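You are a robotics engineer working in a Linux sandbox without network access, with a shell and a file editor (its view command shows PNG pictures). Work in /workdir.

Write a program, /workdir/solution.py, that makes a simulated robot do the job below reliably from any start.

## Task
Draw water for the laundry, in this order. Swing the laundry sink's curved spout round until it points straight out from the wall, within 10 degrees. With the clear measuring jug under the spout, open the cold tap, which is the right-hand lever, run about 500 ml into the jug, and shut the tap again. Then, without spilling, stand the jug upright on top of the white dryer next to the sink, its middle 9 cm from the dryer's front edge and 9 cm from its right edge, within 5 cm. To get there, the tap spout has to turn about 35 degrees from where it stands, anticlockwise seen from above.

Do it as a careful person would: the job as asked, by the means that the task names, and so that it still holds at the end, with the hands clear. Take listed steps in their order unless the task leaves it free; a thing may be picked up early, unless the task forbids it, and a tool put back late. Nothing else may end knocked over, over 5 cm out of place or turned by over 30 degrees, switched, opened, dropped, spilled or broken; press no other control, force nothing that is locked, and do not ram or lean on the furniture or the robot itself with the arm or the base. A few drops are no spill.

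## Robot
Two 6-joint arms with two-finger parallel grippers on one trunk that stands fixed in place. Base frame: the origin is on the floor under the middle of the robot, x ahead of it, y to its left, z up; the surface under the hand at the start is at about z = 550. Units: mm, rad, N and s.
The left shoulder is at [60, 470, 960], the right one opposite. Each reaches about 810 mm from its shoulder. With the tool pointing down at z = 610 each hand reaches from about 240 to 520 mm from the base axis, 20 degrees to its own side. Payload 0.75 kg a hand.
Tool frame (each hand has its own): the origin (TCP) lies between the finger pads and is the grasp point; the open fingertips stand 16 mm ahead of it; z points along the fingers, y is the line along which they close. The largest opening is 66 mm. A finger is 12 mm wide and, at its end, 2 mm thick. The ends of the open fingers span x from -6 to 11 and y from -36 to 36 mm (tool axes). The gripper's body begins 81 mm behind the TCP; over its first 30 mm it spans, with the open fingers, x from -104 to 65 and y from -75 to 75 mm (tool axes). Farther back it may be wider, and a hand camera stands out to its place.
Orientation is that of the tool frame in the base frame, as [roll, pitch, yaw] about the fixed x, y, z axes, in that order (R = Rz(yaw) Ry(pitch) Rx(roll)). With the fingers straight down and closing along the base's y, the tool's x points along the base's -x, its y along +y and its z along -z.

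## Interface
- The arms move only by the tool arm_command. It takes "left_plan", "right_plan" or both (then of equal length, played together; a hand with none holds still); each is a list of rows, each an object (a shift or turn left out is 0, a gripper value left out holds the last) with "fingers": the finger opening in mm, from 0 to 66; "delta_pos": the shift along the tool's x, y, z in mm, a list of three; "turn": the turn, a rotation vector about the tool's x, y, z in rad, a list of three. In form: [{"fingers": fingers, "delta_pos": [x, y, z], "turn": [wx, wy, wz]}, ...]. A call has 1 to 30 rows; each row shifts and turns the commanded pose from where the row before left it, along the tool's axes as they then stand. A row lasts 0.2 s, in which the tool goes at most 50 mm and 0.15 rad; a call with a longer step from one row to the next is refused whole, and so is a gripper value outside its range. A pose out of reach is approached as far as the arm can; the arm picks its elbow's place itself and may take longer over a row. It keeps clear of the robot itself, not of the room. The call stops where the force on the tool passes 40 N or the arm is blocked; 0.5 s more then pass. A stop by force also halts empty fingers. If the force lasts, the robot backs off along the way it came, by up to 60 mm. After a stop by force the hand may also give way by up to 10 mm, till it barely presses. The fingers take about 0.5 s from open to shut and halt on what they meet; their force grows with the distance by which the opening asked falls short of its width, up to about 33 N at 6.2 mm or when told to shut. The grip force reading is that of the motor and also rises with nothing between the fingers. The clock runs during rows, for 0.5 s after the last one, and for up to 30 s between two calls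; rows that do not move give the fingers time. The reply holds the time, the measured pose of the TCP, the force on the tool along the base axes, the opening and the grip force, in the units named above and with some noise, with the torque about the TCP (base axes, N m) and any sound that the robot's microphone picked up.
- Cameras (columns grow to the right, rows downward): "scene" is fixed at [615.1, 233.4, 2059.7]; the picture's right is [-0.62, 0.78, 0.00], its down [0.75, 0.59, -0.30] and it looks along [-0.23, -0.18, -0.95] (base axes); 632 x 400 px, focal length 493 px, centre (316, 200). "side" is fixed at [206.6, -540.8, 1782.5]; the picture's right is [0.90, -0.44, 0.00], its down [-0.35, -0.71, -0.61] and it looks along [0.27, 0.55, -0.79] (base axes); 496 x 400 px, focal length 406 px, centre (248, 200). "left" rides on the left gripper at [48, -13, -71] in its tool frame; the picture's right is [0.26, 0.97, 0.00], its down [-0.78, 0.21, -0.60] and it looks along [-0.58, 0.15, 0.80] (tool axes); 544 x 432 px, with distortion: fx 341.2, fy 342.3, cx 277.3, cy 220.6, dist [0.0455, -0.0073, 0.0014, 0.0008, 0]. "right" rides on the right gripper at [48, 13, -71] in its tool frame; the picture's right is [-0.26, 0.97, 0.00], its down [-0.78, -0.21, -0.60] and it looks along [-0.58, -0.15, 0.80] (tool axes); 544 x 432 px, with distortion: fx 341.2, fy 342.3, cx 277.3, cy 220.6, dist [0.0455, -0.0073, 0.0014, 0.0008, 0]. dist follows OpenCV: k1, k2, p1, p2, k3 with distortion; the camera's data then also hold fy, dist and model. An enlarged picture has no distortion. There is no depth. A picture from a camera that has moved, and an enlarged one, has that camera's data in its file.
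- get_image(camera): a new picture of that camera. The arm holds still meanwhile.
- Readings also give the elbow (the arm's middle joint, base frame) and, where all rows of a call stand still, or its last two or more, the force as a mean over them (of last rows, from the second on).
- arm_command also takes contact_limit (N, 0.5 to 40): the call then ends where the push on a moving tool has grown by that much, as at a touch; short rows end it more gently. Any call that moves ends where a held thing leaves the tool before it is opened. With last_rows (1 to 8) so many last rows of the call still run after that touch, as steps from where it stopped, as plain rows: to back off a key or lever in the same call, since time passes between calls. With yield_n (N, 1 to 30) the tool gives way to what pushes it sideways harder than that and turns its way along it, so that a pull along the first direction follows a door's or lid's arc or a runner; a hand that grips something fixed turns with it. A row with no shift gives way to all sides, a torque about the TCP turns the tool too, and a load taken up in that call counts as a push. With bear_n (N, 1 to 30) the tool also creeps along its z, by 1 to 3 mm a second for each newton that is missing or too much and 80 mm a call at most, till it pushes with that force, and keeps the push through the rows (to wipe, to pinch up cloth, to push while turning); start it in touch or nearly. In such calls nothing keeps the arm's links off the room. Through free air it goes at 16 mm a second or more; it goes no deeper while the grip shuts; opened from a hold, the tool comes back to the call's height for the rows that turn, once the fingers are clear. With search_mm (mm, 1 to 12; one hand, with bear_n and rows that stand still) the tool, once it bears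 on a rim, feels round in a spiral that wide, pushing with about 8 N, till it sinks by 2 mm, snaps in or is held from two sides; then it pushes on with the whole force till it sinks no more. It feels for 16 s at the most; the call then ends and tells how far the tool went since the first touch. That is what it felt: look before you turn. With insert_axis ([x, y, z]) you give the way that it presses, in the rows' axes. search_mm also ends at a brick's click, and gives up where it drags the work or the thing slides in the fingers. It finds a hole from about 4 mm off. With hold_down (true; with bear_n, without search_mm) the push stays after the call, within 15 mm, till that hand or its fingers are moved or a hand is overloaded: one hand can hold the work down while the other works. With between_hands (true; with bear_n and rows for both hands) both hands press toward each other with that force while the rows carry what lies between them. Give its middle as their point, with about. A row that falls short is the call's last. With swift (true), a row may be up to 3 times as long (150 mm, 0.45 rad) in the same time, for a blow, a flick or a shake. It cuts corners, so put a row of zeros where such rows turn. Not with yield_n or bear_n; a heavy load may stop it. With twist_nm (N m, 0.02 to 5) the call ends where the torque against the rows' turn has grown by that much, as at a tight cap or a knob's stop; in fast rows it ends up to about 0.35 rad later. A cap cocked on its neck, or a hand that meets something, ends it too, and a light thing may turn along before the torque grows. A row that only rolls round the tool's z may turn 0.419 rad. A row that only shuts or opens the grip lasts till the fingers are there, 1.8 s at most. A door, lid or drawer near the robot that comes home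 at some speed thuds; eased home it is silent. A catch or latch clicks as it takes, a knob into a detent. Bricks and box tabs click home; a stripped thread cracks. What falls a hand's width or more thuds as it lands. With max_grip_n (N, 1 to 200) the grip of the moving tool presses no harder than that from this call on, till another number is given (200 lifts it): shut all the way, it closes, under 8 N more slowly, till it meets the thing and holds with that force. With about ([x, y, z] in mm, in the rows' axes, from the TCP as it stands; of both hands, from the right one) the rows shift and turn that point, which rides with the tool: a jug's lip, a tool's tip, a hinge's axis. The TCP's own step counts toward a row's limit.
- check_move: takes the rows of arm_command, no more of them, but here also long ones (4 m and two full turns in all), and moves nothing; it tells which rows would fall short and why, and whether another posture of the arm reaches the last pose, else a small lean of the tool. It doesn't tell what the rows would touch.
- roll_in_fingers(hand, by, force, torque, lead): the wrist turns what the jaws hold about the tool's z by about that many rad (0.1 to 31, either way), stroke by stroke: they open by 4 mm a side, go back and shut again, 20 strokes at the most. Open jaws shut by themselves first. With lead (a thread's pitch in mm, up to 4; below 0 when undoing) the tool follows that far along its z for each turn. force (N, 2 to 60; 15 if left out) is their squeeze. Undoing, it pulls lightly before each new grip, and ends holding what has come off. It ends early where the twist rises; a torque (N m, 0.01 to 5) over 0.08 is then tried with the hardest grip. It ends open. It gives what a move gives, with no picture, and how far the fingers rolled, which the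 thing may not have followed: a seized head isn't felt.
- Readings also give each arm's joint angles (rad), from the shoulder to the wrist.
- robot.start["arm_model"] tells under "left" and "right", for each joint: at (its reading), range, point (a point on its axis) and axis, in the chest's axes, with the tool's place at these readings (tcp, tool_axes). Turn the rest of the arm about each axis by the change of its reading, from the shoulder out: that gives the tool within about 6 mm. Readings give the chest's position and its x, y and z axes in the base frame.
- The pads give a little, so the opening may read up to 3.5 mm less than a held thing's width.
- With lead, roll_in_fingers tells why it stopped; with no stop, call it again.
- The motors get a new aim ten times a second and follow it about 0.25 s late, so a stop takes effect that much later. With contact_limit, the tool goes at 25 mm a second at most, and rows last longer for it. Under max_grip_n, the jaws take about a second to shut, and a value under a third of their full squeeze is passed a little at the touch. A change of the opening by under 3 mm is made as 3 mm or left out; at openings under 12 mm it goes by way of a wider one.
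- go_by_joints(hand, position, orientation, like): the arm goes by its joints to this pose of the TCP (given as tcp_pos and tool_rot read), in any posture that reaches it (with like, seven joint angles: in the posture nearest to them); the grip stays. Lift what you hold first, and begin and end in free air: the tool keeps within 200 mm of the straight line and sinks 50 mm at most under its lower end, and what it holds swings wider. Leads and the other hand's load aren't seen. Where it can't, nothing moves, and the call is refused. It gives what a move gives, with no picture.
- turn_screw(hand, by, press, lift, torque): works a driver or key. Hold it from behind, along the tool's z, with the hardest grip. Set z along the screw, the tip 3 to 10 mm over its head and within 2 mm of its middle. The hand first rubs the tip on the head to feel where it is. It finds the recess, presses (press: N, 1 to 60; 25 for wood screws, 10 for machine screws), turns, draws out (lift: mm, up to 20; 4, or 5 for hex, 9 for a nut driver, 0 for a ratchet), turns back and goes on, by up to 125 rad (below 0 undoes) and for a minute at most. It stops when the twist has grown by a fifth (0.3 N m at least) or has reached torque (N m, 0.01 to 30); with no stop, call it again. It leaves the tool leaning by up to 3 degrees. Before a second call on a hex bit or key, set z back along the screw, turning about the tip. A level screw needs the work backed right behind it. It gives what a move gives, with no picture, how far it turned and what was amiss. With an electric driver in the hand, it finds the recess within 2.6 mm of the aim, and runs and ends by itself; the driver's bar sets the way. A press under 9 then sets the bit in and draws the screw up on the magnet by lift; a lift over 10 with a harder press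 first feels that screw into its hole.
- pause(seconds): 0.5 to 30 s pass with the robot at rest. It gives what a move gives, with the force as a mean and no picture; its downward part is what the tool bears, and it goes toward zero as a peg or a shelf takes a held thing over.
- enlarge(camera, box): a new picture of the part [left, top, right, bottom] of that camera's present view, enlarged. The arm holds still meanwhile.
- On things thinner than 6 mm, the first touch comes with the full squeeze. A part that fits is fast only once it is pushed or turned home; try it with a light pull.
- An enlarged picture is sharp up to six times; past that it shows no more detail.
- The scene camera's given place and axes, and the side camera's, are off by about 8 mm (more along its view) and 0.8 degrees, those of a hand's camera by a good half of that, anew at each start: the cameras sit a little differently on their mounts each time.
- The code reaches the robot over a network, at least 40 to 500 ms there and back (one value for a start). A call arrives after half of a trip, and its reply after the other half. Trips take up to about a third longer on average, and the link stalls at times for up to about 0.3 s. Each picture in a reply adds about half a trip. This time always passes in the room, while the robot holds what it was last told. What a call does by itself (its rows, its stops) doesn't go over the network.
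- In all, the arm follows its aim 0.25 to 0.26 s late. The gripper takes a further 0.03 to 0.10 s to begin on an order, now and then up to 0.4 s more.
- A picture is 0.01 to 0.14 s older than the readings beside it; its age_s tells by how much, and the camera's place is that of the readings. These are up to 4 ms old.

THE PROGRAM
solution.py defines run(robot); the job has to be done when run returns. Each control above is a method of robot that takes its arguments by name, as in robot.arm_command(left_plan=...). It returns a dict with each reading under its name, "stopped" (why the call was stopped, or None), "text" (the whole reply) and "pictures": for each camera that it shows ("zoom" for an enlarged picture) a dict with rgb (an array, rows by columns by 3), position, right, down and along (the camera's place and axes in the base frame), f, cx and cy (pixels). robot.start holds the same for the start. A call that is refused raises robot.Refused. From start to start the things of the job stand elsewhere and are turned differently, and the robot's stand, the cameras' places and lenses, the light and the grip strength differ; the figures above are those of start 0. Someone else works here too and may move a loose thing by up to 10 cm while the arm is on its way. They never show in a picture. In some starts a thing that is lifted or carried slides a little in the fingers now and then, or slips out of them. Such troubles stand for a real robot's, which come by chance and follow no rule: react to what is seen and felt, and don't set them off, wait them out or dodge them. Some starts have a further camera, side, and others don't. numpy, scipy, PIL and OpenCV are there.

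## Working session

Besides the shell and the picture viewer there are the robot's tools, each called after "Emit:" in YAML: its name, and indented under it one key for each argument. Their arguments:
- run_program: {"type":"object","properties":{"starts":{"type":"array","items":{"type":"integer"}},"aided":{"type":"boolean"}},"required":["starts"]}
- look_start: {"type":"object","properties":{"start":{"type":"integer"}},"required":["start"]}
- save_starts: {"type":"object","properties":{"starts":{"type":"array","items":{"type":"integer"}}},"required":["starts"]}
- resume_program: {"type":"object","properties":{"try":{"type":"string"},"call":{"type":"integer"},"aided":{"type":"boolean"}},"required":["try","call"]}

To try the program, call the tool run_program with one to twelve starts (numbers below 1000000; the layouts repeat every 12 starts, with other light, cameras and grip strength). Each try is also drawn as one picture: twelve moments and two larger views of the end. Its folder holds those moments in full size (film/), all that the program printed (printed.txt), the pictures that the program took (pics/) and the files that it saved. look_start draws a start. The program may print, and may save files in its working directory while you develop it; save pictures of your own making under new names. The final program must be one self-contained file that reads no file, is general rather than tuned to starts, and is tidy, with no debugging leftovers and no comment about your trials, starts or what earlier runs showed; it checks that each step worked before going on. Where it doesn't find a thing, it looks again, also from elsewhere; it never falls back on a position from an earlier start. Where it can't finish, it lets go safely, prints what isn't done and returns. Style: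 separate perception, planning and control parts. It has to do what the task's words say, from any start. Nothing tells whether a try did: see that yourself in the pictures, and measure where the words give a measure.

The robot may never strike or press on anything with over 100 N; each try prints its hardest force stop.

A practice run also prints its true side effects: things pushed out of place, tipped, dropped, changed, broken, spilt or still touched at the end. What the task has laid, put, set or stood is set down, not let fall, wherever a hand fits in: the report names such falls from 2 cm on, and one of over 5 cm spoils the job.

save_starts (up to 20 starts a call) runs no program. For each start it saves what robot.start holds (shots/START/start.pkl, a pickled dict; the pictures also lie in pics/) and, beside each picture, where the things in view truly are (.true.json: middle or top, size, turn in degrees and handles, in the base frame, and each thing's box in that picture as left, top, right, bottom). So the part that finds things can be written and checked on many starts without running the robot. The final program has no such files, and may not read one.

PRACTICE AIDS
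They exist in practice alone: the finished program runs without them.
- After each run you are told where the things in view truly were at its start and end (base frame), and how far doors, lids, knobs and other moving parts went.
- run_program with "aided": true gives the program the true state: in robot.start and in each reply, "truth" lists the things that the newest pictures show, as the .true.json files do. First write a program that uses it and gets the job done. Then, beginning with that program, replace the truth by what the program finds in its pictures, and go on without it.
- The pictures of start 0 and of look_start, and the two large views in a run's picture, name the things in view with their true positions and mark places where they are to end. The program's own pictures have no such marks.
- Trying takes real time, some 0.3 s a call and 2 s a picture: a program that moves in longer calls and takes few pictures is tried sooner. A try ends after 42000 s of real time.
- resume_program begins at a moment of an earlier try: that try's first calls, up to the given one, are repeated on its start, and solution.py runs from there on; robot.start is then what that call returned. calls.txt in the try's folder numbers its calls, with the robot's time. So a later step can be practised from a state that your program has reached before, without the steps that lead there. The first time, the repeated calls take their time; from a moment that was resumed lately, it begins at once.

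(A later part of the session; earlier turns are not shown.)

```bash
cd /workdir; cat dev/src/60_job.py
```

```text
# --------------------------------------------------------------------------------------
# The job
# --------------------------------------------------------------------------------------

class Job:
    """The right hand does the work; the left one lends its camera."""

    SINK_SEEN, DRYER_SEEN, SPOUT_SEEN, LEVER_SEEN, JUG_SEEN = 0.25, 0.22, 0.4, 0.55, 0.27
    LEVER_STEP = radians(3)     # to a row; the lever resists haste
    VOLUME_SLACK = 35.0         # ml
    SPOT_SLACK = 44.0

    def __init__(self, robot):
        self.robot = robot
        self.arm, self.left = Arm(robot, "right"), Arm(robot, "left")
        self.eye, self.left_eye = Eye(robot, self.arm), Eye(robot, self.left)
        self.left_home, self.left_posted = self.left.pose(), False
        self.sink = self.dryer = self.spot = self.stream = self.jug = None
        self.seat = None            # of the hand on the jug, while it holds the handle
        self.lever_shut = None      # the angle at which the shut lever shows
        self.volume = 0.0

    def note(self, *what):  # dev
        pass  # dev

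    def picture(self, camera):
        return self.robot.get_image(camera=camera)["pictures"][camera]

    # Poses and moves that several steps share

    def over_sink(self):
        return radial_pose(self.arm.shoulder, self.sink.to_base(Sink.DRAIN), 330, 1130, radians(-5))

    def in_sink(self):
        return radial_pose(self.arm.shoulder, self.sink.to_base(Sink.DRAIN), 385, 860, 0.0)

    def before_lever(self):
        return radial_pose(self.arm.shoulder, self.sink.lever_point(0, 74), 400, 1000, radians(20))

    def over_dryer(self, distance=440):
        beside = self.sink.to_base([Sink.FRONT + 60, Sink.SIDE + 130, 0])
        return radial_pose(self.arm.shoulder, beside, distance, 1150, radians(-3))

    def lead_round(self, pose_at, angle_at, target, step, tolerance):
        """Lead a gripped part round its pivot till the readings show it at the target or past it."""
        arm = self.arm
        start = angle_at(arm.goal_pose()[0])
        lag = angle_at(pose_at(start)[0]) - start       # of the TCP behind the part
        way = np.sign(target + lag - start)
        for _ in range(6):
            left = way * (target + lag - angle_at(arm.pose()[0]))
            self.note("lead", np.degrees([left, lag]))
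            if left < tolerance:
                break
            turns = way * np.linspace(0, left, int(left / step) + 2)[1:]
            arm.through([pose_at(angle_at(arm.goal_pose()[0]) - lag + turn) for turn in turns])

    # The sink and the dryer

    def survey(self):
        self.calibrate(self.eye)
        self.calibrate(self.left_eye)
        self.sink = self.locate_sink()
        for distance in (440, 400, 470):
            self.arm.go(self.over_dryer(distance))
            view = self.eye.look(self.sink.landmarks)
            self.dryer, match = find_dryer(view, self.sink)
            if match > self.DRYER_SEEN:
                break
        else:
            raise Failure("the dryer was not found")
        self.spot = choose_spot(self.arm, view, self.dryer)
        self.note("dryer", self.sink.to_local(self.dryer.origin), match, self.dryer.to_local(self.spot))
        self.arm.go(self.over_sink())
        self.eye.look(self.sink.landmarks)

    def calibrate(self, eye):
        """Find a hand's fingers in its own picture, against another background if need be."""
        position, axes = eye.arm.pose()
        for turn in radians([0, 25, -25]):
            if turn:
                eye.arm.go((position, rot_z(turn) @ axes))
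            if eye.find_fingers(self.picture(eye.arm.hand)):
                return
        raise Failure(f"the {eye.arm.hand} hand's camera does not show its fingers")

    def locate_sink(self):
        """Find the sink with one camera and confirm it with the right hand's."""
        cameras = [name for name in ("scene", "side", "right") if name in self.robot.start["pictures"]]
        for heading in (None, radians(25), radians(0)):
            if heading is not None:
                toward = self.arm.shoulder + rot_z(heading)[:, 0]
                self.arm.go(radial_pose(self.arm.shoulder, toward, 290, 1200, 0.0))
            for camera in cameras:
                sink, match = find_sink(self.picture(camera))
                self.note("sink", camera, match)
                if match > self.SINK_SEEN and self.eye.look(sink.landmarks).match:
                    return sink
        raise Failure("the sink was not found")

    # The spout

    def look_at_spout(self, expected):
        for distance in (200, 240, 170):
            self.arm.go(backed_off(spout_pose(self.sink, expected), distance))
            angle, score = find_angle(self.eye.look(), self.sink.spout_outline,
                                      span(radians(70), radians(0.5)), 1.5)
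            self.note("spout", np.degrees(angle), score)
            if score > self.SPOUT_SEEN:
                return angle
        raise Failure("the spout was not found")

    def swing_spout(self):
        arm, sink = self.arm, self.sink
        angle = self.look_at_spout(radians(-35))
        for _ in range(4):
            if abs(angle) < radians(4):
                break
            arm.line(backed_off(spout_pose(sink, angle), 70), 35)
            arm.line(spout_pose(sink, angle), 18)
            if arm.grip(0, force=15) > 10:
                self.lead_round(lambda to: spout_pose(sink, to), sink.spout_angle_at,
                                0.0, radians(3.5), radians(2))
            arm.grip(66)
            arm.line(backed_off(arm.pose(), 100), 30)
            angle = self.look_at_spout(0.0)
        if abs(angle) > radians(8):
            raise Failure("the spout would not stay straight")
        self.stream = sink.spout_point(angle, Sink.FLOOR)
        arm.go(self.over_sink())

    # The jug in the sink

    def post_left_camera(self):
        """From its post the left camera sees the sink's floor and the levers."""
        if self.left_posted:
            return
        self.left_posted = True
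        if self.left_eye.view is None:
            self.left_eye.errors[:3] = self.left.shift = self.arm.shift
        for index, post in enumerate(WATCH_POSTS):
            self.left.go(watch_pose(self.left.shoulder, self.stream, *post))
            match = self.left_eye.look(self.sink.landmarks).match
            self.note("left", match)
            if match and index:
                return
        raise Failure("the left hand's camera does not show the sink")

    def withdraw_left_camera(self):
        if self.left_posted:
            self.left.go(watch_pose(self.left.shoulder, self.stream, *WATCH_POSTS[0]))
            self.left.go(self.left_home)
            self.left_posted = False

    def look_for_jug(self, middle, half, eyes):
        if self.eye in eyes:
            self.eye.look(self.sink.landmarks)
        views = [eye.zoom(middle + 70 * UP, half + 100).hide(self.sink.drain_disc()) for eye in eyes]
        jug, score = find_jug(views, middle, half)
        self.note("jug", jug, score)
        return jug if score > self.JUG_SEEN else None

    def locate_jug(self):
        """Search the sink's floor with both hands' cameras, from elsewhere if need be."""
        self.post_left_camera()
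        eyes, drain = (self.eye, self.left_eye), self.sink.to_base(Sink.DRAIN - UP)
        for pose, middle, half in ((None, self.stream, 170), (self.over_sink(), drain, 220),
                                   (self.in_sink(), drain, 220)):
            if pose is not None:
                self.arm.go(pose)
            rough = self.look_for_jug(middle, half, eyes)
            jug = rough and self.look_for_jug(rough.origin, 30, eyes)
            if jug:
                return jug
        raise Failure("the jug was not found standing in the sink")

    def still_there(self, jug, eye, slack):
        now = self.look_for_jug(jug.origin, 25, [eye])
        return now is not None and np.linalg.norm(now.origin - jug.origin) < slack

    def shift_jug(self, jug, target):
        """Pinch the jug's rim and bring it toward the target, just over the floor."""
        arm = self.arm
        hold, way = plan_shift(arm, self.sink, jug, target)
        self.note("pinch", hold[0], hold[1][:, 2], len(way))
        arm.go(raised(held(jug, hold), 60))
        if self.still_there(jug, self.left_eye, 10) and arm.line(held(jug, hold), 12):
            arm.settle(3.0, 1)
            arm.grip(0)
            arm.weight, arm.weight_at = Jug.weight(self.volume), np.zeros(3)
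            arm.through([raised(held(jug, hold), 7)] + [raised(held(place, hold), 13) for place in way])
            self.note("shifted")
            arm.weight = 0.0
            arm.line(raised(held(way[-1], hold), -3), 4)
            self.note("down")
            arm.grip(66)
        arm.line(raised(arm.pose(), 65), 20)
        arm.go(self.in_sink())

    def centre_jug(self, slack=20.0, turn_slack=radians(14)):
        """Have the jug under the spout, with its handle toward the right shoulder."""
        target = Jug(*self.stream[:2], bearing(self.arm.shoulder - self.stream), Sink.FLOOR)
        self.jug = self.locate_jug()
        self.arm.go(self.in_sink())
        for _ in range(7):
            if (np.linalg.norm(self.jug.origin - target.origin) < slack
                    and abs(wrap(self.jug.yaw - target.yaw)) < turn_slack):
                return
            self.shift_jug(self.jug, target)
            self.jug = self.locate_jug()
        raise Failure("the jug could not be set under the spout")

    # The water

    def lever_pose(self, angle):
        return lever_pose(self.arm.shoulder, self.sink, angle)

    def lever_angle(self):
        for _ in range(3):
            view = self.left_eye.zoom(self.sink.lever_point(radians(15), 45), 75)
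            angle, score = find_angle(view, self.sink.lever_outline,
                                      radians(np.arange(-8, 85, 0.2)), 1.5)
            self.note("lever", np.degrees(angle), score)
            if score > self.LEVER_SEEN:
                return angle
            self.arm.line(backed_off(self.arm.goal_pose(), 30))
        raise Failure("the cold tap's lever was not seen")

    def gauge(self):
        volume = water_in(self.left_eye.zoom(self.jug.origin + 70 * UP, 115), self.jug)
        self.note("water", volume)
        return volume

    def watch_water(self, lead):
        """Return when the jug is `lead` seconds of flow short of full, or the level stops rising."""
        times, volumes = [], []
        while len(times) < 90:
            volumes.append(self.gauge())
            self.arm.wait()
            times.append(self.arm.clock)
            if len(times) < 3:
                continue
            rate, start = theilslopes(volumes, times)[:2]
            wait = (VOLUME - start) / max(rate, 1.0) - times[-1] - lead
            if wait < 1.4:
                self.note("flow", rate, wait)
                return self.arm.wait(wait - 0.7) if wait > 0.5 else None
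            if len(times) > 7 and np.median(volumes[-3:]) < np.median(volumes[-8:-5]) + 10:
                return None
        return None

    def press_lever_home(self):
        """Push with the fingertips, which cannot draw the lever open again, till it shows shut."""
        arm, beyond = self.arm, radians(1.2)
        angle = max(self.lever_angle() - self.lever_shut, 0.0)
        for _ in range(5):
            clear = backed_off(press_pose(arm.shoulder, self.sink, angle), 15)
            arm.go(clear)
            arm.grip(5)
            angles = np.linspace(angle + radians(3), -beyond, int((angle + beyond) / radians(0.8)) + 4)
            at_stop = not arm.through([press_pose(arm.shoulder, self.sink, to) for to in angles])
            self.note("pressed", np.degrees(beyond))
            arm.line(clear, 12)
            angle = self.lever_angle() - self.lever_shut
            if angle < radians(1.5 if at_stop else 0.5):
                return
            beyond += 0.0 if at_stop else min(angle, radians(3)) + radians(0.5)
        raise Failure("the cold tap would not shut")

    def run_water(self):
        """Open the cold tap, watch the jug fill and shut the tap again."""
        arm, sink = self.arm, self.sink
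        arm.go(self.before_lever())
        arm.go(backed_off(self.lever_pose(0), 150))
        self.lever_shut = self.lever_angle()
        arm.line(backed_off(self.lever_pose(0), 45), 25, fingers=50)
        arm.line(self.lever_pose(0), 12)
        arm.settle()
        gripped = arm.grip(0) > 6
        self.note("gripped")
        opening = radians(24 if VOLUME - self.volume > 150 else 12)
        try:
            if gripped and self.still_there(self.jug, self.left_eye, 10):
                self.lead_round(self.lever_pose, sink.lever_angle_at, opening, self.LEVER_STEP, radians(4))
                self.watch_water(1.0 + 0.5 * Arm.ROW_TIME * opening / self.LEVER_STEP)
        finally:
            self.lead_round(self.lever_pose, sink.lever_angle_at, radians(-1), self.LEVER_STEP, radians(2))
            self.note("closed")
            arm.grip(40)
            arm.line(backed_off(arm.goal_pose(), 70), 24)
            self.press_lever_home()
        arm.line(backed_off(self.lever_pose(0), 150), 25)
        arm.go(self.before_lever())
        arm.grip(66)

    def fill_jug(self):
        for _ in range(4):
            self.centre_jug()
            self.run_water()
            self.arm.go(self.in_sink())
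            self.jug = self.locate_jug()
            self.volume = np.median([self.gauge() for _ in range(3)])
            if self.volume > VOLUME - self.VOLUME_SLACK:
                return
        raise Failure(f"only {self.volume:.0f} ml ran into the jug")

    # The full jug

    def check_seat(self):
        if self.arm.width < 6:
            raise Failure("the jug slipped out of the fingers")
        view = self.eye.look()
        self.seat, score = find_seat(view, self.arm.pose(), self.arm.width, self.volume, self.seat)
        self.note("seat", np.degrees(self.seat.tilt), self.seat.height, score)

    def take_jug(self):
        """Grip the handle and lift the jug a little. False if the jug was not there to take."""
        arm, pose = self.arm, held(self.jug, Seat().hold)
        arm.go(backed_off(pose, 75))
        if not self.still_there(self.jug, self.eye, 26):
            return False
        arm.line(backed_off(pose, 12), 15)
        arm.settle()
        if not (arm.line(pose, 6) and 11 < arm.grip(0) < 18):
            self.let_go()
            return False
        self.seat = Seat()
        arm.weight = Jug.weight(self.volume)
        arm.weight_at = (45 * UP - self.seat.hold[0]) @ self.seat.hold[1]
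        arm.line(raised(pose, 40), 4)
        self.check_seat()
        return True

    def carry_to(self, place, step=25.0):
        """One leg of the way, and a look at how the jug sits in the fingers."""
        arm = self.arm
        if not arm.line(carry_pose(arm.shoulder, place, self.seat), step):
            with suppress(Failure):
                arm.go(carry_pose(arm.shoulder, drawn_in(arm.shoulder, place, 10), self.seat))
        self.check_seat()

    def stand_jug(self, place):
        """Lower the jug, and let go once the surface bears it."""
        arm = self.arm
        arm.line(carry_pose(arm.shoulder, place + 6 * UP, self.seat), 4)
        self.note("lower")
        arm.weight = 0.0
        for depth in (3, 3, 10, 18, 26, 34):
            lowered = arm.line(carry_pose(arm.shoulder, place - depth * UP, self.seat, sag=0), 6, 7)
            self.note("rest")
            if lowered and arm.pose()[0][2] > arm.goal_pose()[0][2] - 4:
                break
        self.let_go()

    def let_go(self):
        self.arm.grip(66)
        self.seat = None
        self.note("released")
        self.arm.line(backed_off(self.arm.goal_pose(), 80), 16)

    def locate_jug_on_dryer(self):
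        for distance in (440, 400, 470):
            self.arm.go(self.over_dryer(distance))
            jug = self.look_for_jug(self.spot, 80, [self.eye])
            if jug:
                return jug
        raise Failure("the jug was not seen standing on the dryer")

    def lift_out_of_sink(self):
        """A jug that slips before it is out of the sink is stood down and taken anew."""
        arm = self.arm
        for attempt in range(7):
            if attempt or np.linalg.norm(self.jug.origin - self.stream) > 30:
                arm.go(self.in_sink())
                self.centre_jug(35.0, radians(25))
            self.withdraw_left_camera()
            if not self.take_jug():
                continue
            low, high = way_out_of_sink(arm.shoulder, self.jug.origin)
            if not self.seat.has_slid():
                self.carry_to(low)
            if not self.seat.has_slid():
                arm.go(carry_pose(arm.shoulder, high, self.seat))
                self.check_seat()
                return high
            self.carry_to(self.jug.origin + HOVER * UP, 15)
            self.stand_jug(self.jug.origin)
        raise Failure("the handle gave no firm hold")

    def deliver_jug(self):
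        way = way_to_spot(self.arm.shoulder, self.lift_out_of_sink(), self.spot)
        for place in way:
            self.carry_to(place)
        self.stand_jug(self.spot)
        for retries in (3, 2, 1, 0):
            self.jug = self.locate_jug_on_dryer()
            miss = max(np.linalg.norm(self.jug.to_base([[0, 0, 0], [Jug.MIDDLE, 0, 0]])
                                      - self.dryer.asked_spot(), axis=1))
            self.note("placed", miss)
            if miss < self.SPOT_SLACK:
                self.arm.go(self.over_sink())
                return
            if retries and self.take_jug():
                self.carry_to(way[-1], 12)
                self.stand_jug(self.spot)
        raise Failure(f"the jug stands {miss:.0f} mm from its place")

    # When a step fails

    def give_up(self):
        """Stand a held jug on the nearer surface, let go and draw both hands back."""
        arm = self.arm
        if self.seat and arm.width > 6:
            place = self.seat.jug_pose(arm.pose())[0]
            if self.sink.to_local(place)[1] > Sink.SIDE - 100:
                self.carry_to(self.spot + HOVER * UP)
                self.stand_jug(self.spot)
            else:
                self.carry_to(way_out_of_sink(arm.shoulder, self.stream)[0])
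                self.carry_to(self.stream + HOVER * UP)
                self.stand_jug(self.stream)
        else:
            arm.weight = 0.0
            self.let_go()
        if self.sink:
            arm.go(self.over_sink())
            self.withdraw_left_camera()


def run(robot):
    job = Job(robot)
    do(robot, job)  # dev


def do(robot, job):  # dev
    steps = [("find the sink and the dryer", job.survey),
             ("swing the spout straight out", job.swing_spout),
             (f"run {VOLUME:.0f} ml into the jug and shut the tap", job.fill_jug),
             ("stand the jug in its place on the dryer", job.deliver_jug)]
    for index, (_, step) in enumerate(steps):
        job.note(step.__name__)
        try:
            step()
        except (Failure, robot.Refused) as trouble:
            print(f"Stopped: {trouble}. Not done:", "; ".join(name for name, _ in steps[index:]))
            with suppress(Failure, robot.Refused):
                job.give_up()
            return
    print(f"Done: the jug stands on the dryer with about {job.volume:.0f} ml in it.")
```

```bash
cd /workdir; cat dev/src/20_vision.py
```

```text
# --------------------------------------------------------------------------------------
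# Perception: matching outlines to pictures
# --------------------------------------------------------------------------------------

class Outline:
    """Points on edges, with their tangents.

    `light` is 1 where the picture is brighter to the left of the tangent, -1 where it is
    darker there, and 0 where it may be either, or a thin line.
    """

    def __init__(self, points, tangents, light=0):
        self.points = np.asarray(points, float)
        self.tangents = np.asarray(tangents, float)
        self.light = np.zeros(len(self.points)) + light

    @classmethod
    def path(cls, corners, spacing, light=0):
        corners = np.asarray(corners, float)
        steps = np.diff(corners, axis=0)
        run = np.r_[0, np.cumsum(np.linalg.norm(steps, axis=1))]
        count = max(1, round(run[-1] / spacing))
        at = (np.arange(count) + 0.5) * run[-1] / count
        points = np.column_stack([np.interp(at, run, axis) for axis in corners.T])
        return cls(points, unit(steps[np.searchsorted(run, at) - 1]), light)

    def __add__(self, other):
        return Outline(np.vstack([self.points, other.points]),
                       np.vstack([self.tangents, other.tangents]),
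                       np.r_[self.light, other.light])

    def only(self, keep):
        return Outline(self.points[keep], self.tangents[keep], self.light[keep])

    def placed(self, origin, axes):
        return Outline(self.points @ axes.T + origin, self.tangents @ axes.T, self.light)


def arc(x, y, z, radius, first=0.0, last=2 * np.pi, count=49):
    angles = np.linspace(first, last, count)
    return np.column_stack([x + radius * np.cos(angles), y + radius * np.sin(angles),
                            np.full(count, z)])


def tube(corners, eye, spacing, half_width, half_depth, light=0):
    """The two sides of a bent tube as an eye sees them; its width lies along y."""
    core = Outline.path(corners, spacing)
    across = unit(np.cross(core.tangents, core.points - eye))
    deep = unit(np.cross(core.tangents, [0, 1, 0]))
    wide = np.cross(deep, core.tangents)
    a, b = (half * np.sum(across * axis, axis=1, keepdims=True)
            for half, axis in ((half_width, wide), (half_depth, deep)))
    side = (half_width * a * wide + half_depth * b * deep) / np.hypot(a, b)
    return (Outline(core.points + side, core.tangents, light)
            + Outline(core.points - side, core.tangents, -light))


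class View:
    """A picture, freed of distortion, with its camera's pose and its edges."""

    def __init__(self, picture):
        self.position = np.array(picture["position"], float)
        left, _, right = np.linalg.svd(
            np.column_stack([picture["right"], picture["down"], picture["along"]]))
        self.axes = left @ right
        self.focal = np.array([picture["f"], picture.get("fy", picture["f"])])
        self.centre = np.array([picture["cx"], picture["cy"]]) - 0.5
        self.rgb = np.asarray(picture["rgb"])
        self.size = np.array(self.rgb.shape[1::-1])
        if "dist" in picture:
            lens = np.diag(np.r_[self.focal, 1])
            lens[:2, 2] = self.centre
            maps = cv2.initUndistortRectifyMap(lens, np.array(picture["dist"], float), None, lens,
                                               tuple(self.size.tolist()), cv2.CV_32FC1)
            self.rgb = cv2.remap(self.rgb, *maps, cv2.INTER_CUBIC, borderMode=cv2.BORDER_REPLICATE)
        self.grey = np.log(self.rgb.astype(np.float32).mean(axis=2) + 30)
        self.free = np.ones(self.grey.shape, np.float32)
        self.match = 0.0
        self._edges = {}

    def edges(self, blur=0.0):
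        """Per pixel: the way the brightness rises, and the lie of fine lines as a double angle.

        Both level off at 1, so that the faint edges of clear plastic count as much as bold ones.
        """
        if 0.0 not in self._edges:
            sharp = smooth(self.grey, 0.9)
            rise_y, rise_x = np.gradient(sharp)
            rise = np.dstack([rise_x, rise_y]) / (np.hypot(rise_x, rise_y) + 0.02)[..., None]
            dy, dx = np.gradient(sharp - smooth(self.grey, 2.5))
            xx, yy, xy = (smooth(product, 1.3) for product in (dx * dx, dy * dy, dx * dy))
            grain = np.percentile(xx + yy, 35) + 2e-8
            lines = np.dstack([xx - yy, 2 * xy]) / (xx + yy + 5 * grain)[..., None]
            self._edges[0.0] = np.dstack([rise, lines]) * self.free[..., None]
        if blur not in self._edges:
            self._edges[blur] = smooth(self._edges[0.0], blur)
        return self._edges[blur]

    def tint(self):
        """Per pixel: green over red, which water raises."""
        red, green, _ = np.moveaxis(np.log(smooth(self.rgb.astype(np.float32), 1.2) + 4), 2, 0)
        return green - red

    def move(self, error):
        self.position = self.position + error[:3]
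        self.axes = from_rotvec(error[3:]) @ self.axes

    def hide(self, corners):
        """Leave out what a convex shape in the room covers."""
        hull = cv2.convexHull(np.round(self.project(corners)).astype(np.int32))
        self.free = cv2.fillPoly(self.free.copy(), [hull], 0)
        self._edges = {}
        return self

    def project(self, points):
        local = (np.asarray(points, float) - self.position) @ self.axes
        return self.centre + self.focal * local[..., :2] / np.maximum(local[..., 2:], 1.0)

    def shows(self, points):
        return sample(self.free, self.project(points)) > 0.5

    def trace(self, points, tangents):
        """Pixels of edge points, and the direction to their left in the picture."""
        pixels = self.project(points)
        ahead = self.project(points + tangents) - pixels
        return pixels, unit(ahead[..., ::-1] * [1, -1] + 1e-9)

    def evidence(self, pixels, normals, light=0, blur=0.0):
        """How well an edge shows at these pixels, from -1 to 1."""
        field = sample(self.edges(blur), pixels)
        x, y = normals[..., 0], normals[..., 1]
        return np.where(light, light * (field[..., 0] * x + field[..., 1] * y),
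                        field[..., 2] * (x * x - y * y) + field[..., 3] * 2 * x * y)

    def score(self, outline, blur=0.0):
        return self.evidence(*self.trace(outline.points, outline.tangents), outline.light, blur).mean()


def smooth(image, sigma):
    return cv2.GaussianBlur(image, (0, 0), sigma)


def sample(image, pixels):
    """Values between the pixels; zero outside the picture."""
    spots = np.clip(pixels, -9, 9999).astype(np.float32)
    rows = spots.reshape(-1, spots.shape[-2] if spots.ndim > 1 else 1, 2)
    values = cv2.remap(image, rows, None, cv2.INTER_LINEAR)
    return values.reshape(spots.shape[:-1] + image.shape[2:])


def grid(*axes):
    return np.stack(np.meshgrid(*axes, indexing="ij"), axis=-1).reshape(-1, len(axes))


def span(half, step):
    return np.arange(-(half // step), half // step + 1) * step


def scan(view, outline, origins, axes, blur):
    """Mean evidence for an outline at each of many placements."""
    scores = []
    for first in range(0, len(origins), 1000):
        turned = np.swapaxes(axes[first:first + 1000], 1, 2)
        points = outline.points @ turned + origins[first:first + 1000, None]
        scores.append(view.evidence(*view.trace(points, outline.tangents @ turned),
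                                    blur=blur).mean(axis=1))
    return np.concatenate(scores)


def refine(model, start, mean, covariance, reaches=(5, 4, 3, 2, 2)):
    """Draw outlines onto the nearest edges, under a Gaussian prior on their parameters.

    `model(parameters, guess)` lists pairs of view and outline, where `guess` settles which
    points are in sight. Returns the parameters, their covariance and the mean evidence.
    """
    best, prior = np.array(start, float), np.linalg.inv(covariance)
    nudges = np.diag(np.sqrt(np.diag(covariance)) * 1e-3)
    for reach in reaches:
        shifts = np.arange(-reach, reach + 0.01, 0.25)
        slopes, gaps, trust, shown = [], [], [], []
        nudged = [model(best + nudge, best) for nudge in nudges]
        for index, (view, outline) in enumerate(model(best, best)):
            if not len(outline.points):
                continue
            pixels, normals = view.trace(outline.points, outline.tangents)
            profile = view.evidence(pixels[:, None] + shifts[:, None] * normals[:, None],
                                    normals[:, None], outline.light[:, None])
            peak = (profile - 0.1 * (shifts / reach) ** 2).argmax(axis=1)
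            strength = profile[np.arange(len(peak)), peak]
            moved = [pairs[index][1].points for pairs in nudged]
            slopes.append(np.sum((view.project(moved) - pixels) * normals, axis=2).T)
            gaps.append(shifts[peak])
            trust.append(np.clip(strength - 0.1, 0, 0.5) * (np.abs(shifts[peak]) < reach))
            shown.append(profile[:, np.abs(shifts) <= 1].max(axis=1))
        if not gaps:
            return best, covariance, 0.0
        slopes = np.vstack(slopes) / np.diag(nudges)
        gaps, trust, step = np.concatenate(gaps), np.concatenate(trust), np.zeros(len(best))
        for _ in range(4):
            weights = trust / (1 + ((gaps - slopes @ step) / (0.4 * reach)) ** 2) ** 2
            information = slopes.T * weights @ slopes + prior
            step = np.linalg.solve(information, slopes.T * weights @ gaps + prior @ (mean - best))
        best = best + step
    shown = np.concatenate(shown)
    return best, np.linalg.inv(information), shown.sum() / (len(shown) + 8)
```

```bash
cd /workdir; cat dev/src/30_things.py
```

```text
# --------------------------------------------------------------------------------------
# Perception: the things of the job
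# --------------------------------------------------------------------------------------

class Sink(Frame):
    """The sink, as a frame under the tap's pivot with x toward the wall."""

    FLOOR, RIM = 551.0, 860.0
    FRONT, BACK, SIDE, WALL = -545.0, -54.7, 280.4, 8.5     # outside of the rim, its width
    FLOOR_FRONT, FLOOR_BACK, FLOOR_SIDE = -505.0, -87.0, 255.0
    LEDGE_BACK, LEDGE_SIDE = 52.0, 277.6
    DRAIN = np.array([-269.0, 0.0, 552.0])
    SPOUT_REACH, SPOUT_KNEE, OUTLET = 190.0, 1114.0, 1061.0
    LEVER_HUB, LEVER_LENGTH = 910.0, 87.0

    @classmethod
    def outline(cls):
        def rim(inset):
            corners = [(cls.BACK - 38, cls.SIDE - 38), (cls.FRONT + 38, cls.SIDE - 38),
                       (cls.FRONT + 38, 38 - cls.SIDE), (cls.BACK - 38, 38 - cls.SIDE)]
            return np.vstack([arc(x, y, cls.RIM, 38 - inset, i * np.pi / 2, (i + 1) * np.pi / 2, 7)
                              for i, (x, y) in enumerate(corners)])

        inner = rim(cls.WALL)
        ledge = [[x, y * cls.LEDGE_SIDE, cls.RIM] for x, y in
                 ((-42, -1), (cls.LEDGE_BACK, -1), (cls.LEDGE_BACK, 1), (-42, 1))]
        return (Outline.path(rim(0), 16, 1) + Outline.path(np.vstack([inner, inner[0]]), 16, -1)
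                + Outline.path(ledge, 16, 1) + Outline.path(arc(*cls.DRAIN, 30.2), 6, -1)
                + Outline.path(arc(*cls.DRAIN, 20.4), 8, 1))

    def in_sight(self, eye, points):
        """Which points the sink's own walls do not hide from an eye."""
        eye, points = self.to_local(eye), self.to_local(points)
        low = points[:, 2] < self.RIM - 20
        if eye[2] < self.RIM + 20:
            return low
        x, y, _ = (points + (self.RIM - points[:, 2:]) / (eye[2] - points[:, 2:]) * (eye - points)).T
        return ~low | ((x > self.FRONT + self.WALL) & (x < self.BACK)
                       & (np.abs(y) < self.SIDE - self.WALL))

    def landmarks(self, eye):
        outline = self.outline().placed(self.origin, self.axes)
        return outline.only(self.in_sight(eye, outline.points))

    def drain_disc(self):
        return self.to_base(arc(*self.DRAIN, 47))

    def clearance(self, points):
        """The least gap between points and the sink's inner walls."""
        x, y, z = self.to_local(points).T
        front, back, side = (np.interp(z, [self.FLOOR, self.RIM], limits) for limits in (
            (self.FLOOR_FRONT, self.FRONT + self.WALL), (self.FLOOR_BACK, self.BACK - self.WALL),
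            (self.FLOOR_SIDE, self.SIDE - self.WALL)))
        return np.min([x - front, back - x, side - np.abs(y)])

    def spout_point(self, angle, height):
        """On the line through the outlet; the angle is 0 when the spout points straight out."""
        return self.to_base(rot_z(angle) @ [-self.SPOUT_REACH, 0, height])

    def spout_angle_at(self, point):
        return bearing(-self.to_local(point))

    def spout_outline(self, eye, angle):
        bend = self.SPOUT_REACH / 2
        arch = arc(-bend, self.SPOUT_KNEE, 0, bend, 0.6, np.pi, 20)[:, [0, 2, 1]]
        axes = self.axes @ rot_z(angle)
        return tube(np.vstack([arch, [-self.SPOUT_REACH, 0, self.OUTLET]]),
                    (eye - self.origin) @ axes, 8, 10.5, 10.5).placed(self.origin, axes)

    def lever_point(self, angle, radius):
        """On the cold lever, which is shut at angle 0 and opens away from the wall."""
        return self.to_base([-radius * np.sin(angle), -60.7 - 0.184 * radius,
                             self.LEVER_HUB + radius * np.cos(angle)])

    def lever_angle_at(self, point):
        x, _, z = self.to_local(point)
        return np.arctan2(-x, z - self.LEVER_HUB)

    def lever_outline(self, eye, angle):
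        ends = [self.lever_point(angle, radius) for radius in (25, self.LEVER_LENGTH - 2)]
        return tube(ends, eye, 3, 5, 5)


def find_angle(view, outline_at, angles, blur):
    """The angle at which a turning part shows best, and how well."""
    scores = [view.score(outline_at(view.position, angle), blur) for angle in angles]
    return angles[np.argmax(scores)], max(scores)


def find_upright(view, outline, xs, ys, yaws, blur):
    """The places of a grid where an outline shows best, the best first."""
    places = grid(xs, ys, yaws)
    scores = scan(view, outline, places * [1, 1, 0], from_rotvec(places * [0, 0, 1]), blur)
    return places[np.argsort(-scores)]


def find_sink(picture):
    """The sink in the picture of a fixed camera, with the quality of the match."""
    view, outline = View(picture), Sink.outline()
    sparse = outline.only(np.arange(len(outline.points)) % 2 == 0)
    rough = find_upright(view, sparse, 800 + span(160, 10), -250 + span(250, 10),
                         span(radians(16), radians(2)), 2.0)[0]

    def model(place, guess):
        frame, guessed = Sink(*place), Sink(*guess)
        points = guessed.to_base(outline.points)
        keep = view.shows(points) & guessed.in_sight(view.position, points)
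        return [(view, outline.only(keep).placed(frame.origin, frame.axes))]

    place, _, match = refine(model, rough, rough, np.diag([15, 15, radians(2)]) ** 2)
    return Sink(*place), match


class Jug(Frame):
    """The jug, as a frame in the middle of its base with x toward its handle."""

    HEIGHT, TOP_RADIUS, FOOT_RADIUS, WALL, BOTTOM = 145.5, 59.7, 50.0, 2.5, 4.0
    LIP, LIP_WIDTH = 12.0, 0.31
    HANDLE = np.array([[62, 0, 134], [84, 0, 134], [92, 0, 130], [96, 0, 121], [94, 0, 36]])
    SCALE = np.array([5.5, 22.5, 38.1, 53.7, 68.4, 82.5, 96.2, 109.7, 122.5])
    VOLUMES = 125.0 * np.arange(len(SCALE))     # ml at these marks
    MIDDLE = 13.5                               # from the axis, if the handle counts too

    @classmethod
    def radius(cls, height):
        return cls.FOOT_RADIUS + (cls.TOP_RADIUS - cls.FOOT_RADIUS) * height / cls.HEIGHT

    @staticmethod
    def weight(volume):
        return 1.3 + 0.00981 * volume

    @classmethod
    def body(cls, eye, lip=0.0):
        rim = arc(0, 0, cls.HEIGHT, cls.TOP_RADIUS, count=97)
        bulge = lip * np.exp(-(np.linspace(-np.pi, np.pi, 97) / cls.LIP_WIDTH) ** 2)
        rim[:, :2] *= 1 + bulge[:, None] / cls.TOP_RADIUS
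        outline = Outline.path(rim, 6) + Outline.path(arc(0, 0, cls.BOTTOM, cls.FOOT_RADIUS), 9)
        half = np.arccos(min(cls.radius(eye[2]) / np.hypot(*eye[:2]), 1.0))
        for angle in bearing(eye) + np.array([half, -half]):
            ends = np.array([[cls.radius(height), 0, height] for height in (10.0, 130.0)])
            outline += Outline.path(ends @ rot_z(angle).T, 8)
        return outline

    @classmethod
    def from_handle(cls, eye):
        """What an eye close behind the handle sees."""
        body = cls.body(eye, cls.LIP)
        root = arc(0, 0, 0, 1, count=25)[:, [2, 0, 1]] * [0, 11, 4.3] + [58.5, 0, 132]
        return (body.only(body.points[:, 2] > 2 * cls.BOTTOM) + Outline.path(root, 2.5)
                + tube(cls.HANDLE[-2:] - [1, 0, 0], eye, 5, 11.3, 4.5))

    def outline(self, eye):
        eye = self.to_local(eye)
        outline = self.body(eye, self.LIP) + tube(self.HANDLE, eye, 6, 12, 4.5)
        for index, height in enumerate(self.SCALE[1:]):
            end = radians(-94 if index % 2 else -102)
            outline += Outline.path(arc(0, 0, height, self.radius(height), radians(-111), end, 4), 4)
        return outline.placed(self.origin, self.axes)


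def fit_jug(views, jug, reaches=(7, 5, 4, 3, 2)):
    """Refine a jug's place; returns it with the match in the parts that are in sight."""
    height = jug.origin[2]

    def model(place, guess):
        return [(view, Jug(*place, height).outline(view.position).only(
            view.shows(Jug(*guess, height).outline(view.position).points))) for view in views]

    place, _, match = refine(model, jug.vector(), jug.vector(),
                             np.diag([6, 6, radians(8)]) ** 2, reaches)
    return Jug(*place, height), match


def jug_score(views, jug, blur):
    return np.mean([view.score(jug.outline(view.position), blur) for view in views])


def find_jug(views, middle, half):
    """The upright jug within `half` of a point of the surface it stands on, and its score."""
    places = middle + grid(span(half, 3.0), span(half, 3.0), [0.0])
    scores = np.zeros(len(places))
    blurs = [1.5 * view.focal[0] / np.linalg.norm(middle - view.position) for view in views]
    for view, blur in zip(views, blurs):
        eye = view.position - middle
        body = Jug.body(np.array([np.hypot(*eye[:2]), 0, eye[2]]))
        facing = np.outer(bearing((view.position - places).T), UP)
        scores += scan(view, body, places, from_rotvec(facing), blur)
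    found = []
    for _ in range(3):
        x, y, z = place = places[scores.argmax()]
        scores[np.linalg.norm(places - place, axis=1) < 12] = -np.inf
        turned = [Jug(x, y, yaw, z) for yaw in radians(np.arange(0, 360, 4))]
        jug = max(turned, key=lambda jug: jug_score(views, jug, np.mean(blurs)))
        found.append(fit_jug(views, jug)[0])
    return max(((jug, jug_score(views, jug, 0.0)) for jug in found), key=lambda pair: pair[1])


def water_in(view, jug):
    """Millilitres in the jug, from the blue-green disc of the water's surface; 0 if none shows."""
    heights, tint = np.arange(Jug.BOTTOM, Jug.HEIGHT - 5, 0.5), view.tint()

    def round_edge(margin):
        rings = [arc(0, 0, height, Jug.radius(height) - Jug.WALL + margin) for height in heights]
        return sample(tint, view.project(jug.to_base(rings)))

    contrast = np.clip(round_edge(-3) - round_edge(3), -0.05, 0.05).mean(axis=1)
    if contrast.max() < 0.015:
        return 0.0
    return np.interp(heights[contrast.argmax()], Jug.SCALE, Jug.VOLUMES)


class Seat:
    """How the hand sits on the jug: across its handle, with the fingertips propped on its wall.

    `tilt` is the angle between the fingers and the jug's axis, `height` that of the fingertips.
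    The rest is the small play of the jug between the fingers.
    """

    TILT, HEIGHT = radians(45), 82.0
    PLAY = np.array([radians(3), 3.0, 2.0, 2.0, radians(1.5), radians(2)])

    def __init__(self, tilt=TILT, height=HEIGHT, gap=0.0, side=0.0, roll=0.0, yaw=0.0):
        self.tilt, self.height = tilt, height
        axes = rot_z(yaw) @ rot_x(roll) @ tool_axes(np.pi, tilt)
        tips = np.array([Jug.radius(height) - 1 + gap, side, height])
        self.hold = tips - FINGERTIP * axes[:, 2], axes

    def jug_pose(self, tool):
        axes = tool[1] @ self.hold[1].T
        return tool[0] - axes @ self.hold[0], axes

    def has_slid(self):
        return self.tilt > self.TILT + radians(10) or self.height > self.HEIGHT + 14


def find_seat(view, tool, opening, volume, last):
    """The hand's seat on the jug, from its own camera, with the score of the match.

    The water's edge, which stays level, tells how far the jug has sunk in the fingers; the
    jug's outline tells how much of that is tilt. It takes clear evidence to leave `last`, and
    more to rise from it.
    """
    finger = np.array([[-3, -1, 17], [10, -1, 17], [-3, 3, 17], [10, 3, 17],
                       [-26, 2, -55], [24, 2, -55], [-26, 42, -55], [24, 42, -55]])
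    for side in (1, -1):
        view.hide((finger + [0, opening / 2, 0]) * [1, side, 1] @ tool[1].T + tool[0])
    level = np.interp(volume, Jug.VOLUMES, Jug.SCALE)
    water = Outline.path(arc(0, 0, 0, Jug.radius(level) - Jug.WALL), 4)
    origin, axes = last.jug_pose(tool)
    body, tint = Jug.from_handle((view.position - origin) @ axes), view.tint()

    def outline(seat):
        origin, axes = Seat(*seat).jug_pose(tool)
        return body.placed(origin, axes) + water.placed(origin + level * axes[:, 2], np.eye(3))

    def model(seat, guess):
        return [(view, outline(seat).only(view.shows(outline(guess).points)))]

    def scores_of(seats, blur):
        origins, axes = map(np.array, zip(*(Seat(*seat).jug_pose(tool) for seat in seats)))
        pixels, inward = view.trace(water.points + (origins + level * axes[:, :, 2])[:, None],
                                    water.tangents)
        inside, outside = pixels + inward, pixels - 6 * inward
        seen = (sample(view.free, inside) > 0.9) & (sample(view.free, outside) > 0.9)
        contrast = np.clip((sample(tint, inside) - sample(tint, outside)) / 0.04, -1, 1)
        edge = (view.evidence(pixels, inward, blur=blur) + 0.5 * contrast * seen).mean(axis=1)
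        turned, sunk = Jug.FOOT_RADIUS * (seats[:, 0] - last.tilt), seats[:, 1] - last.height
        unlikely = np.tanh(np.hypot(turned, sunk) / 14) + np.tanh(np.maximum(-turned - sunk - 4, 0) / 8)
        return scan(view, body, origins, axes, blur) + 0.6 * edge - 0.055 * unlikely

    seats = grid(radians(np.arange(42, 100, 2.0)), np.arange(76, 132, 1.5))
    scores, starts = scores_of(seats, 2.5), [[last.tilt, last.height]]
    for _ in range(6):
        starts.append(seats[scores.argmax()])
        scores[np.all(np.abs(seats - starts[-1]) < [radians(5), 5], axis=1)] = -np.inf
    found = np.array([refine(model, start, start, np.diag(Seat.PLAY ** 2), (9, 6, 4, 3, 2))[0]
                      for start in np.pad(starts, ((0, 0), (0, 4)))])
    scores = scores_of(found, 0.0)
    DBG[:]=zip(scores,found)  # dev
    return Seat(*found[scores.argmax(), :2]), scores.max()
DBG=[]  # dev


class Dryer(Frame):
    """The dryer, as a frame in the front right corner of its top."""

    TOP = 850.0
    EDGES = (Outline.path([[0, 420, 0], [0, 10, 0]], 10, 1)
             + Outline.path([[10, 0, 0], [480, 0, 0]], 10, 1))

    def outline(self):
        return self.EDGES.placed(self.origin, self.axes)

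    def asked_spot(self):
        return self.to_base([SPOT_FROM_EDGES, SPOT_FROM_EDGES, 0])


def find_dryer(view, sink):
    """The dryer to the left of the sink, with the quality of the match.

    Its front shows many edges side by side; that of the top is the one with none just inside it.
    """
    xs, ys = Sink.FRONT + span(100, 2.0), Sink.SIDE + 140 + span(110, 2.0)
    corners = sink.to_base(grid(xs, ys, [Dryer.TOP]))
    candidates = []
    for yaw in sink.yaw + span(radians(6), radians(0.5)):
        edges = Dryer(0, 0, yaw).outline()
        shown = view.evidence(*view.trace(edges.points + corners[:, None], edges.tangents),
                              edges.light).reshape(len(xs), len(ys), -1)
        scores = 0.0
        for axis in (0, 1):
            edge = shown[..., np.abs(edges.tangents[:, axis]) < 0.5].mean(axis=2)
            inside = np.max([np.roll(edge, -steps, axis) for steps in range(3, 13)], axis=0)
            scores = scores + (edge - 1.5 * np.maximum(inside, 0)) / 2
        candidates.append((scores.max(), *corners[scores.argmax(), :2], yaw))
    match, *place = max(candidates)
    return Dryer(*place, Dryer.TOP), match


def clutter(view, spots, radius):
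    """For each spot of a plain top, the share of the disc round it that shows texture or edges."""
    detail = np.abs(smooth(view.grey, 1.0) - smooth(view.grey, 2.0))
    disc = grid(span(radius, 3.0), span(radius, 3.0), [0.0])
    disc = disc[np.linalg.norm(disc, axis=1) < radius]
    return (sample(detail, view.project(spots[:, None] + disc)) > 0.012).mean(axis=1)
```

```bash
cd /workdir; cat dev/hooks.py dev/x_full.py dev/brief.py; ls runs | tail -20; ls runs/023_start13; cat runs/023_start13/printed.txt; cat runs/023_start13/notes.txt 2>/dev/null
```

```text
import pickle as _pickle, json as _json
np.set_printoptions(precision=1, suppress=True, linewidth=200)
class Tap:
    "logs every call (without pixels) and keeps the newest truth"
    def __init__(s, robot):
        s._r=robot; s.start=robot.start; s.Refused=robot.Refused; s.truth={}; s.n=0; s.tag=''
        if 'arm_model' not in s.start:
            s.start=dict(s.start); s.start['arm_model']=_pickle.load(open('/workdir/shots/8/start.pkl','rb'))['arm_model']
        s._log('start',{},s.start)
    def _log(s,name,k,r):
        for t in r.get('truth',[]): s.truth[t['name']]=t
        q={a:b for a,b in r.items() if a!='pictures'}; q['pictures']={c:{a:b for a,b in p.items() if a!='rgb'} for c,p in r.get('pictures',{}).items()}
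        with open('log.pkl','ab') as f: _pickle.dump((s.n,s.tag,name,k,q),f)
        s.n+=1
    def __getattr__(s,name):
        f=getattr(s._r,name)
        def g(**k):
            r=f(**k); s._log(name,k,r)
            if r.get('stopped'): print('STOP',s.n-1,s.tag,r['stopped'])
            return r
        return g
def show(A,name):
    p,R=A.pose(); g=A.chain.pose(A.goal+A.offset)[0]
    print(f'{name}: t={A.clock} p={p} e={p-g} dq={np.degrees(A.read-A.goal).round(2).tolist()} F={A.force} w={A.width} q={np.degrees(A.read).round(0)}')
def true_jug(r):
    t=r.truth['measuring jug']; y=radians(t['yaw']); return Frame(t['centre'][0]-13.5*np.cos(y),t['centre'][1]-13.5*np.sin(y),y)
def snapshot(J):
    d=lambda o,skip:{k:v for k,v in o.__dict__.items() if k not in skip}
    def plain(v): return ('S',v.tilt,v.height) if isinstance(v,Seat) else ('F',type(v).__name__,v.origin.copy(),v.yaw) if isinstance(v,Frame) else v
    return _pickle.dumps(dict(job={k:plain(v) for k,v in d(J,('robot','arm','left','eye','left_eye','note','dials')).items() if not isinstance(v,(View,Arm,Eye)) and not hasattr(v,'robot')},
        arm=d(J.arm,('robot','chain','reply')),left=d(J.left,('robot','chain','reply')),eye=d(J.eye,('robot','arm','view')),left_eye=d(J.left_eye,('robot','arm','view'))))
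def restore(J,run,call):
    with open(f'/workdir/runs/{run}/states.pkl','rb') as f:
        while True:
            n,s=_pickle.load(f)
            if n==call: break
    s=_pickle.loads(s)
    for k,v in s['job'].items(): setattr(J,k,globals()[v[1]](v[2][0],v[2][1],v[3],v[2][2]) if isinstance(v,tuple) and len(v)==4 and isinstance(v[0],str) else v)
    if J.seat: J.seat=Seat(*J.seat[1:])
    for k in('arm','left','eye','left_eye'): getattr(J,k).__dict__.update(s[k])
    J.robot.n=call+1
def in_hand(r,A):
    t=r.truth['measuring jug']; p,R=A.pose(); c=(np.array(t['centre'])-p)@R; h=(np.array(t['handles'][0])-p)@R
    return f"tilt {t['tilt']} seat {np.degrees(np.arctan2(c[0]-h[0],c[2]-h[2]))+84.6:.1f} foot {t['foot_top_z'][0]} tool {np.degrees(np.arccos(-R[2,2])):.1f}"
def noted(robot):
    r=Tap(robot); J=Job(r); out=open('notes.txt','w')
    def note(*w):
        A=J.arm; r.tag=w[0]; w=list(w); extra=''
        with open('states.pkl','ab') as f: _pickle.dump((r.n-1,snapshot(J)),f)
        if w[0]=='jug' and J.sink is not None:
            j=w[1]; w[1]=f'{J.sink.to_local(j.origin)[:2]} yaw {np.degrees(j.yaw-J.sink.yaw):.0f}'
            if 'measuring jug' in r.truth and 'tap spout' in r.truth:
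                t=true_jug(r); extra=f" true {t.origin[:2]-r.truth['tap spout']['pivot'][:2]} yaw {np.degrees(t.yaw):.0f} tilt {r.truth['measuring jug']['tilt']}"
        elif w[0] in('seat','rest','lower','released') and 'measuring jug' in r.truth: extra=' '+in_hand(r,A)
        if w[0] in('lever','water','lead','closed','pressed') and 'cold tap' in r.truth: extra=f" true {r.truth['cold tap'].get('now')}"
        s=' '.join(f'{x:.2f}' if isinstance(x,float) else str(x) for x in w)+extra
        if w[0] not in('jug','water','lever','left','dryer','spout','pinch','sink','flow','placed'):
            p=A.pose()[0]; s+=f' | e={p-A.pose(A.goal+A.offset)[0]} F={A.force.round(0)} w={A.width} q={np.degrees(A.read).round(0).astype(int).tolist()}'
        print(f'{max(A.clock,J.left.clock):5.1f} #{r.n-1}',s,file=out,flush=True)
    J.note=note
    return r,J
def run(robot):
    r,J=noted(robot)
    do(r,J)
import sys,re,glob
for d in sorted(sum((glob.glob('/workdir/runs/'+a+'*') for a in sys.argv[1:]),[])):
    L=[l.rstrip() for l in open(d+'/notes.txt')]; out=[]; water=[]
    for l in L:
        w=l.split(); k=w[2]; body=l.split(k,1)[1].split('|')[0].strip()
        if k=='water': water.append(round(float(w[3]))); continue
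        if k=='jug':
            m=re.match(r'\[(.*?)\] yaw (\S+) (\S+)(?: true \[(.*?)\] yaw (\S+))?',body); p=[float(x) for x in m[1].split()]
            if m[4]: t=[float(x) for x in m[4].split()]; out.append(f'j{m[3][1:]}({p[0]-t[0]:.0f},{p[1]-t[1]:.0f},{(int(m[2])-int(m[5])+180)%360-180})')
            else: out.append(f'j{m[3][1:]}')
        elif k=='seat':
            b=body.split(); out.append(f'S{float(b[0]):.0f}/{float(b[1]):.0f}{b[2][1:]}'+(f'[{float(b[6]):.0f},t{b[4]}]' if len(b)>6 else '')+('' if 13.5<float(re.search(r'w=(\S+)',l)[1])<14.7 else 'w'+re.search(r'w=(\S+)',l)[1]))
        elif k=='lever': b=body.split(); out.append(f'L{b[0]}@{b[1]}'+(f'[{b[3]}]' if len(b)>3 else ''))
        elif k in('spout','left','flow','placed','sink'): out.append(k+':'+body.replace(' ','/'))
        elif k=='dryer': out.append('dryer:'+','.join(re.findall(r'-?\d+\.?\d*',body)[i] for i in (0,1,3,4,5)))
        elif k in('lower','rest','released') and 'foot' in body: b=body.split(); out.append(f'{k}(t{b[1]},z{float(b[5]):.0f})')
        elif k in('pinch','pressed','rest'): out.append(k.upper())
    print(d.split('/')[-1],L[-1].split()[0]+'s',' '.join(out),'| water',water[:2],water[-5:])
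013_start8
014_start1
014_start10
014_start8
015_start10
016_start10
017_start10
018_start10
019_start8
020_start8
021_start1
021_start8
022_start10
022_start21
022_start3
022_start6
023_start0
023_start13
023_start3
023_start6
calls.txt
film
film.png
log.pkl
notes.txt
pics
printed.txt
solution.py
states.pkl
Stopped: the right arm cannot reach [ 210.  -61. 1150.]. Not done: find the sink and the dryer; swing the spout straight out; run 500 ml into the jug and shut the tap; stand the jug in its place on the dryer
  0.0 #0 survey | e=[0. 0. 0.] F=[-0. -1. -1.] w=65.9 q=[49, -2, 65, 0, 118, 49]
  0.0 #3 sink scene 0.70
  3.6 #5 released tilt 0 seat 171.3 foot 550.0 tool 2.5 | e=[0.  0.2 0.6] F=[-0. -2. -2.] w=65.9 q=[49, -2, 65, 0, 118, 49]
```

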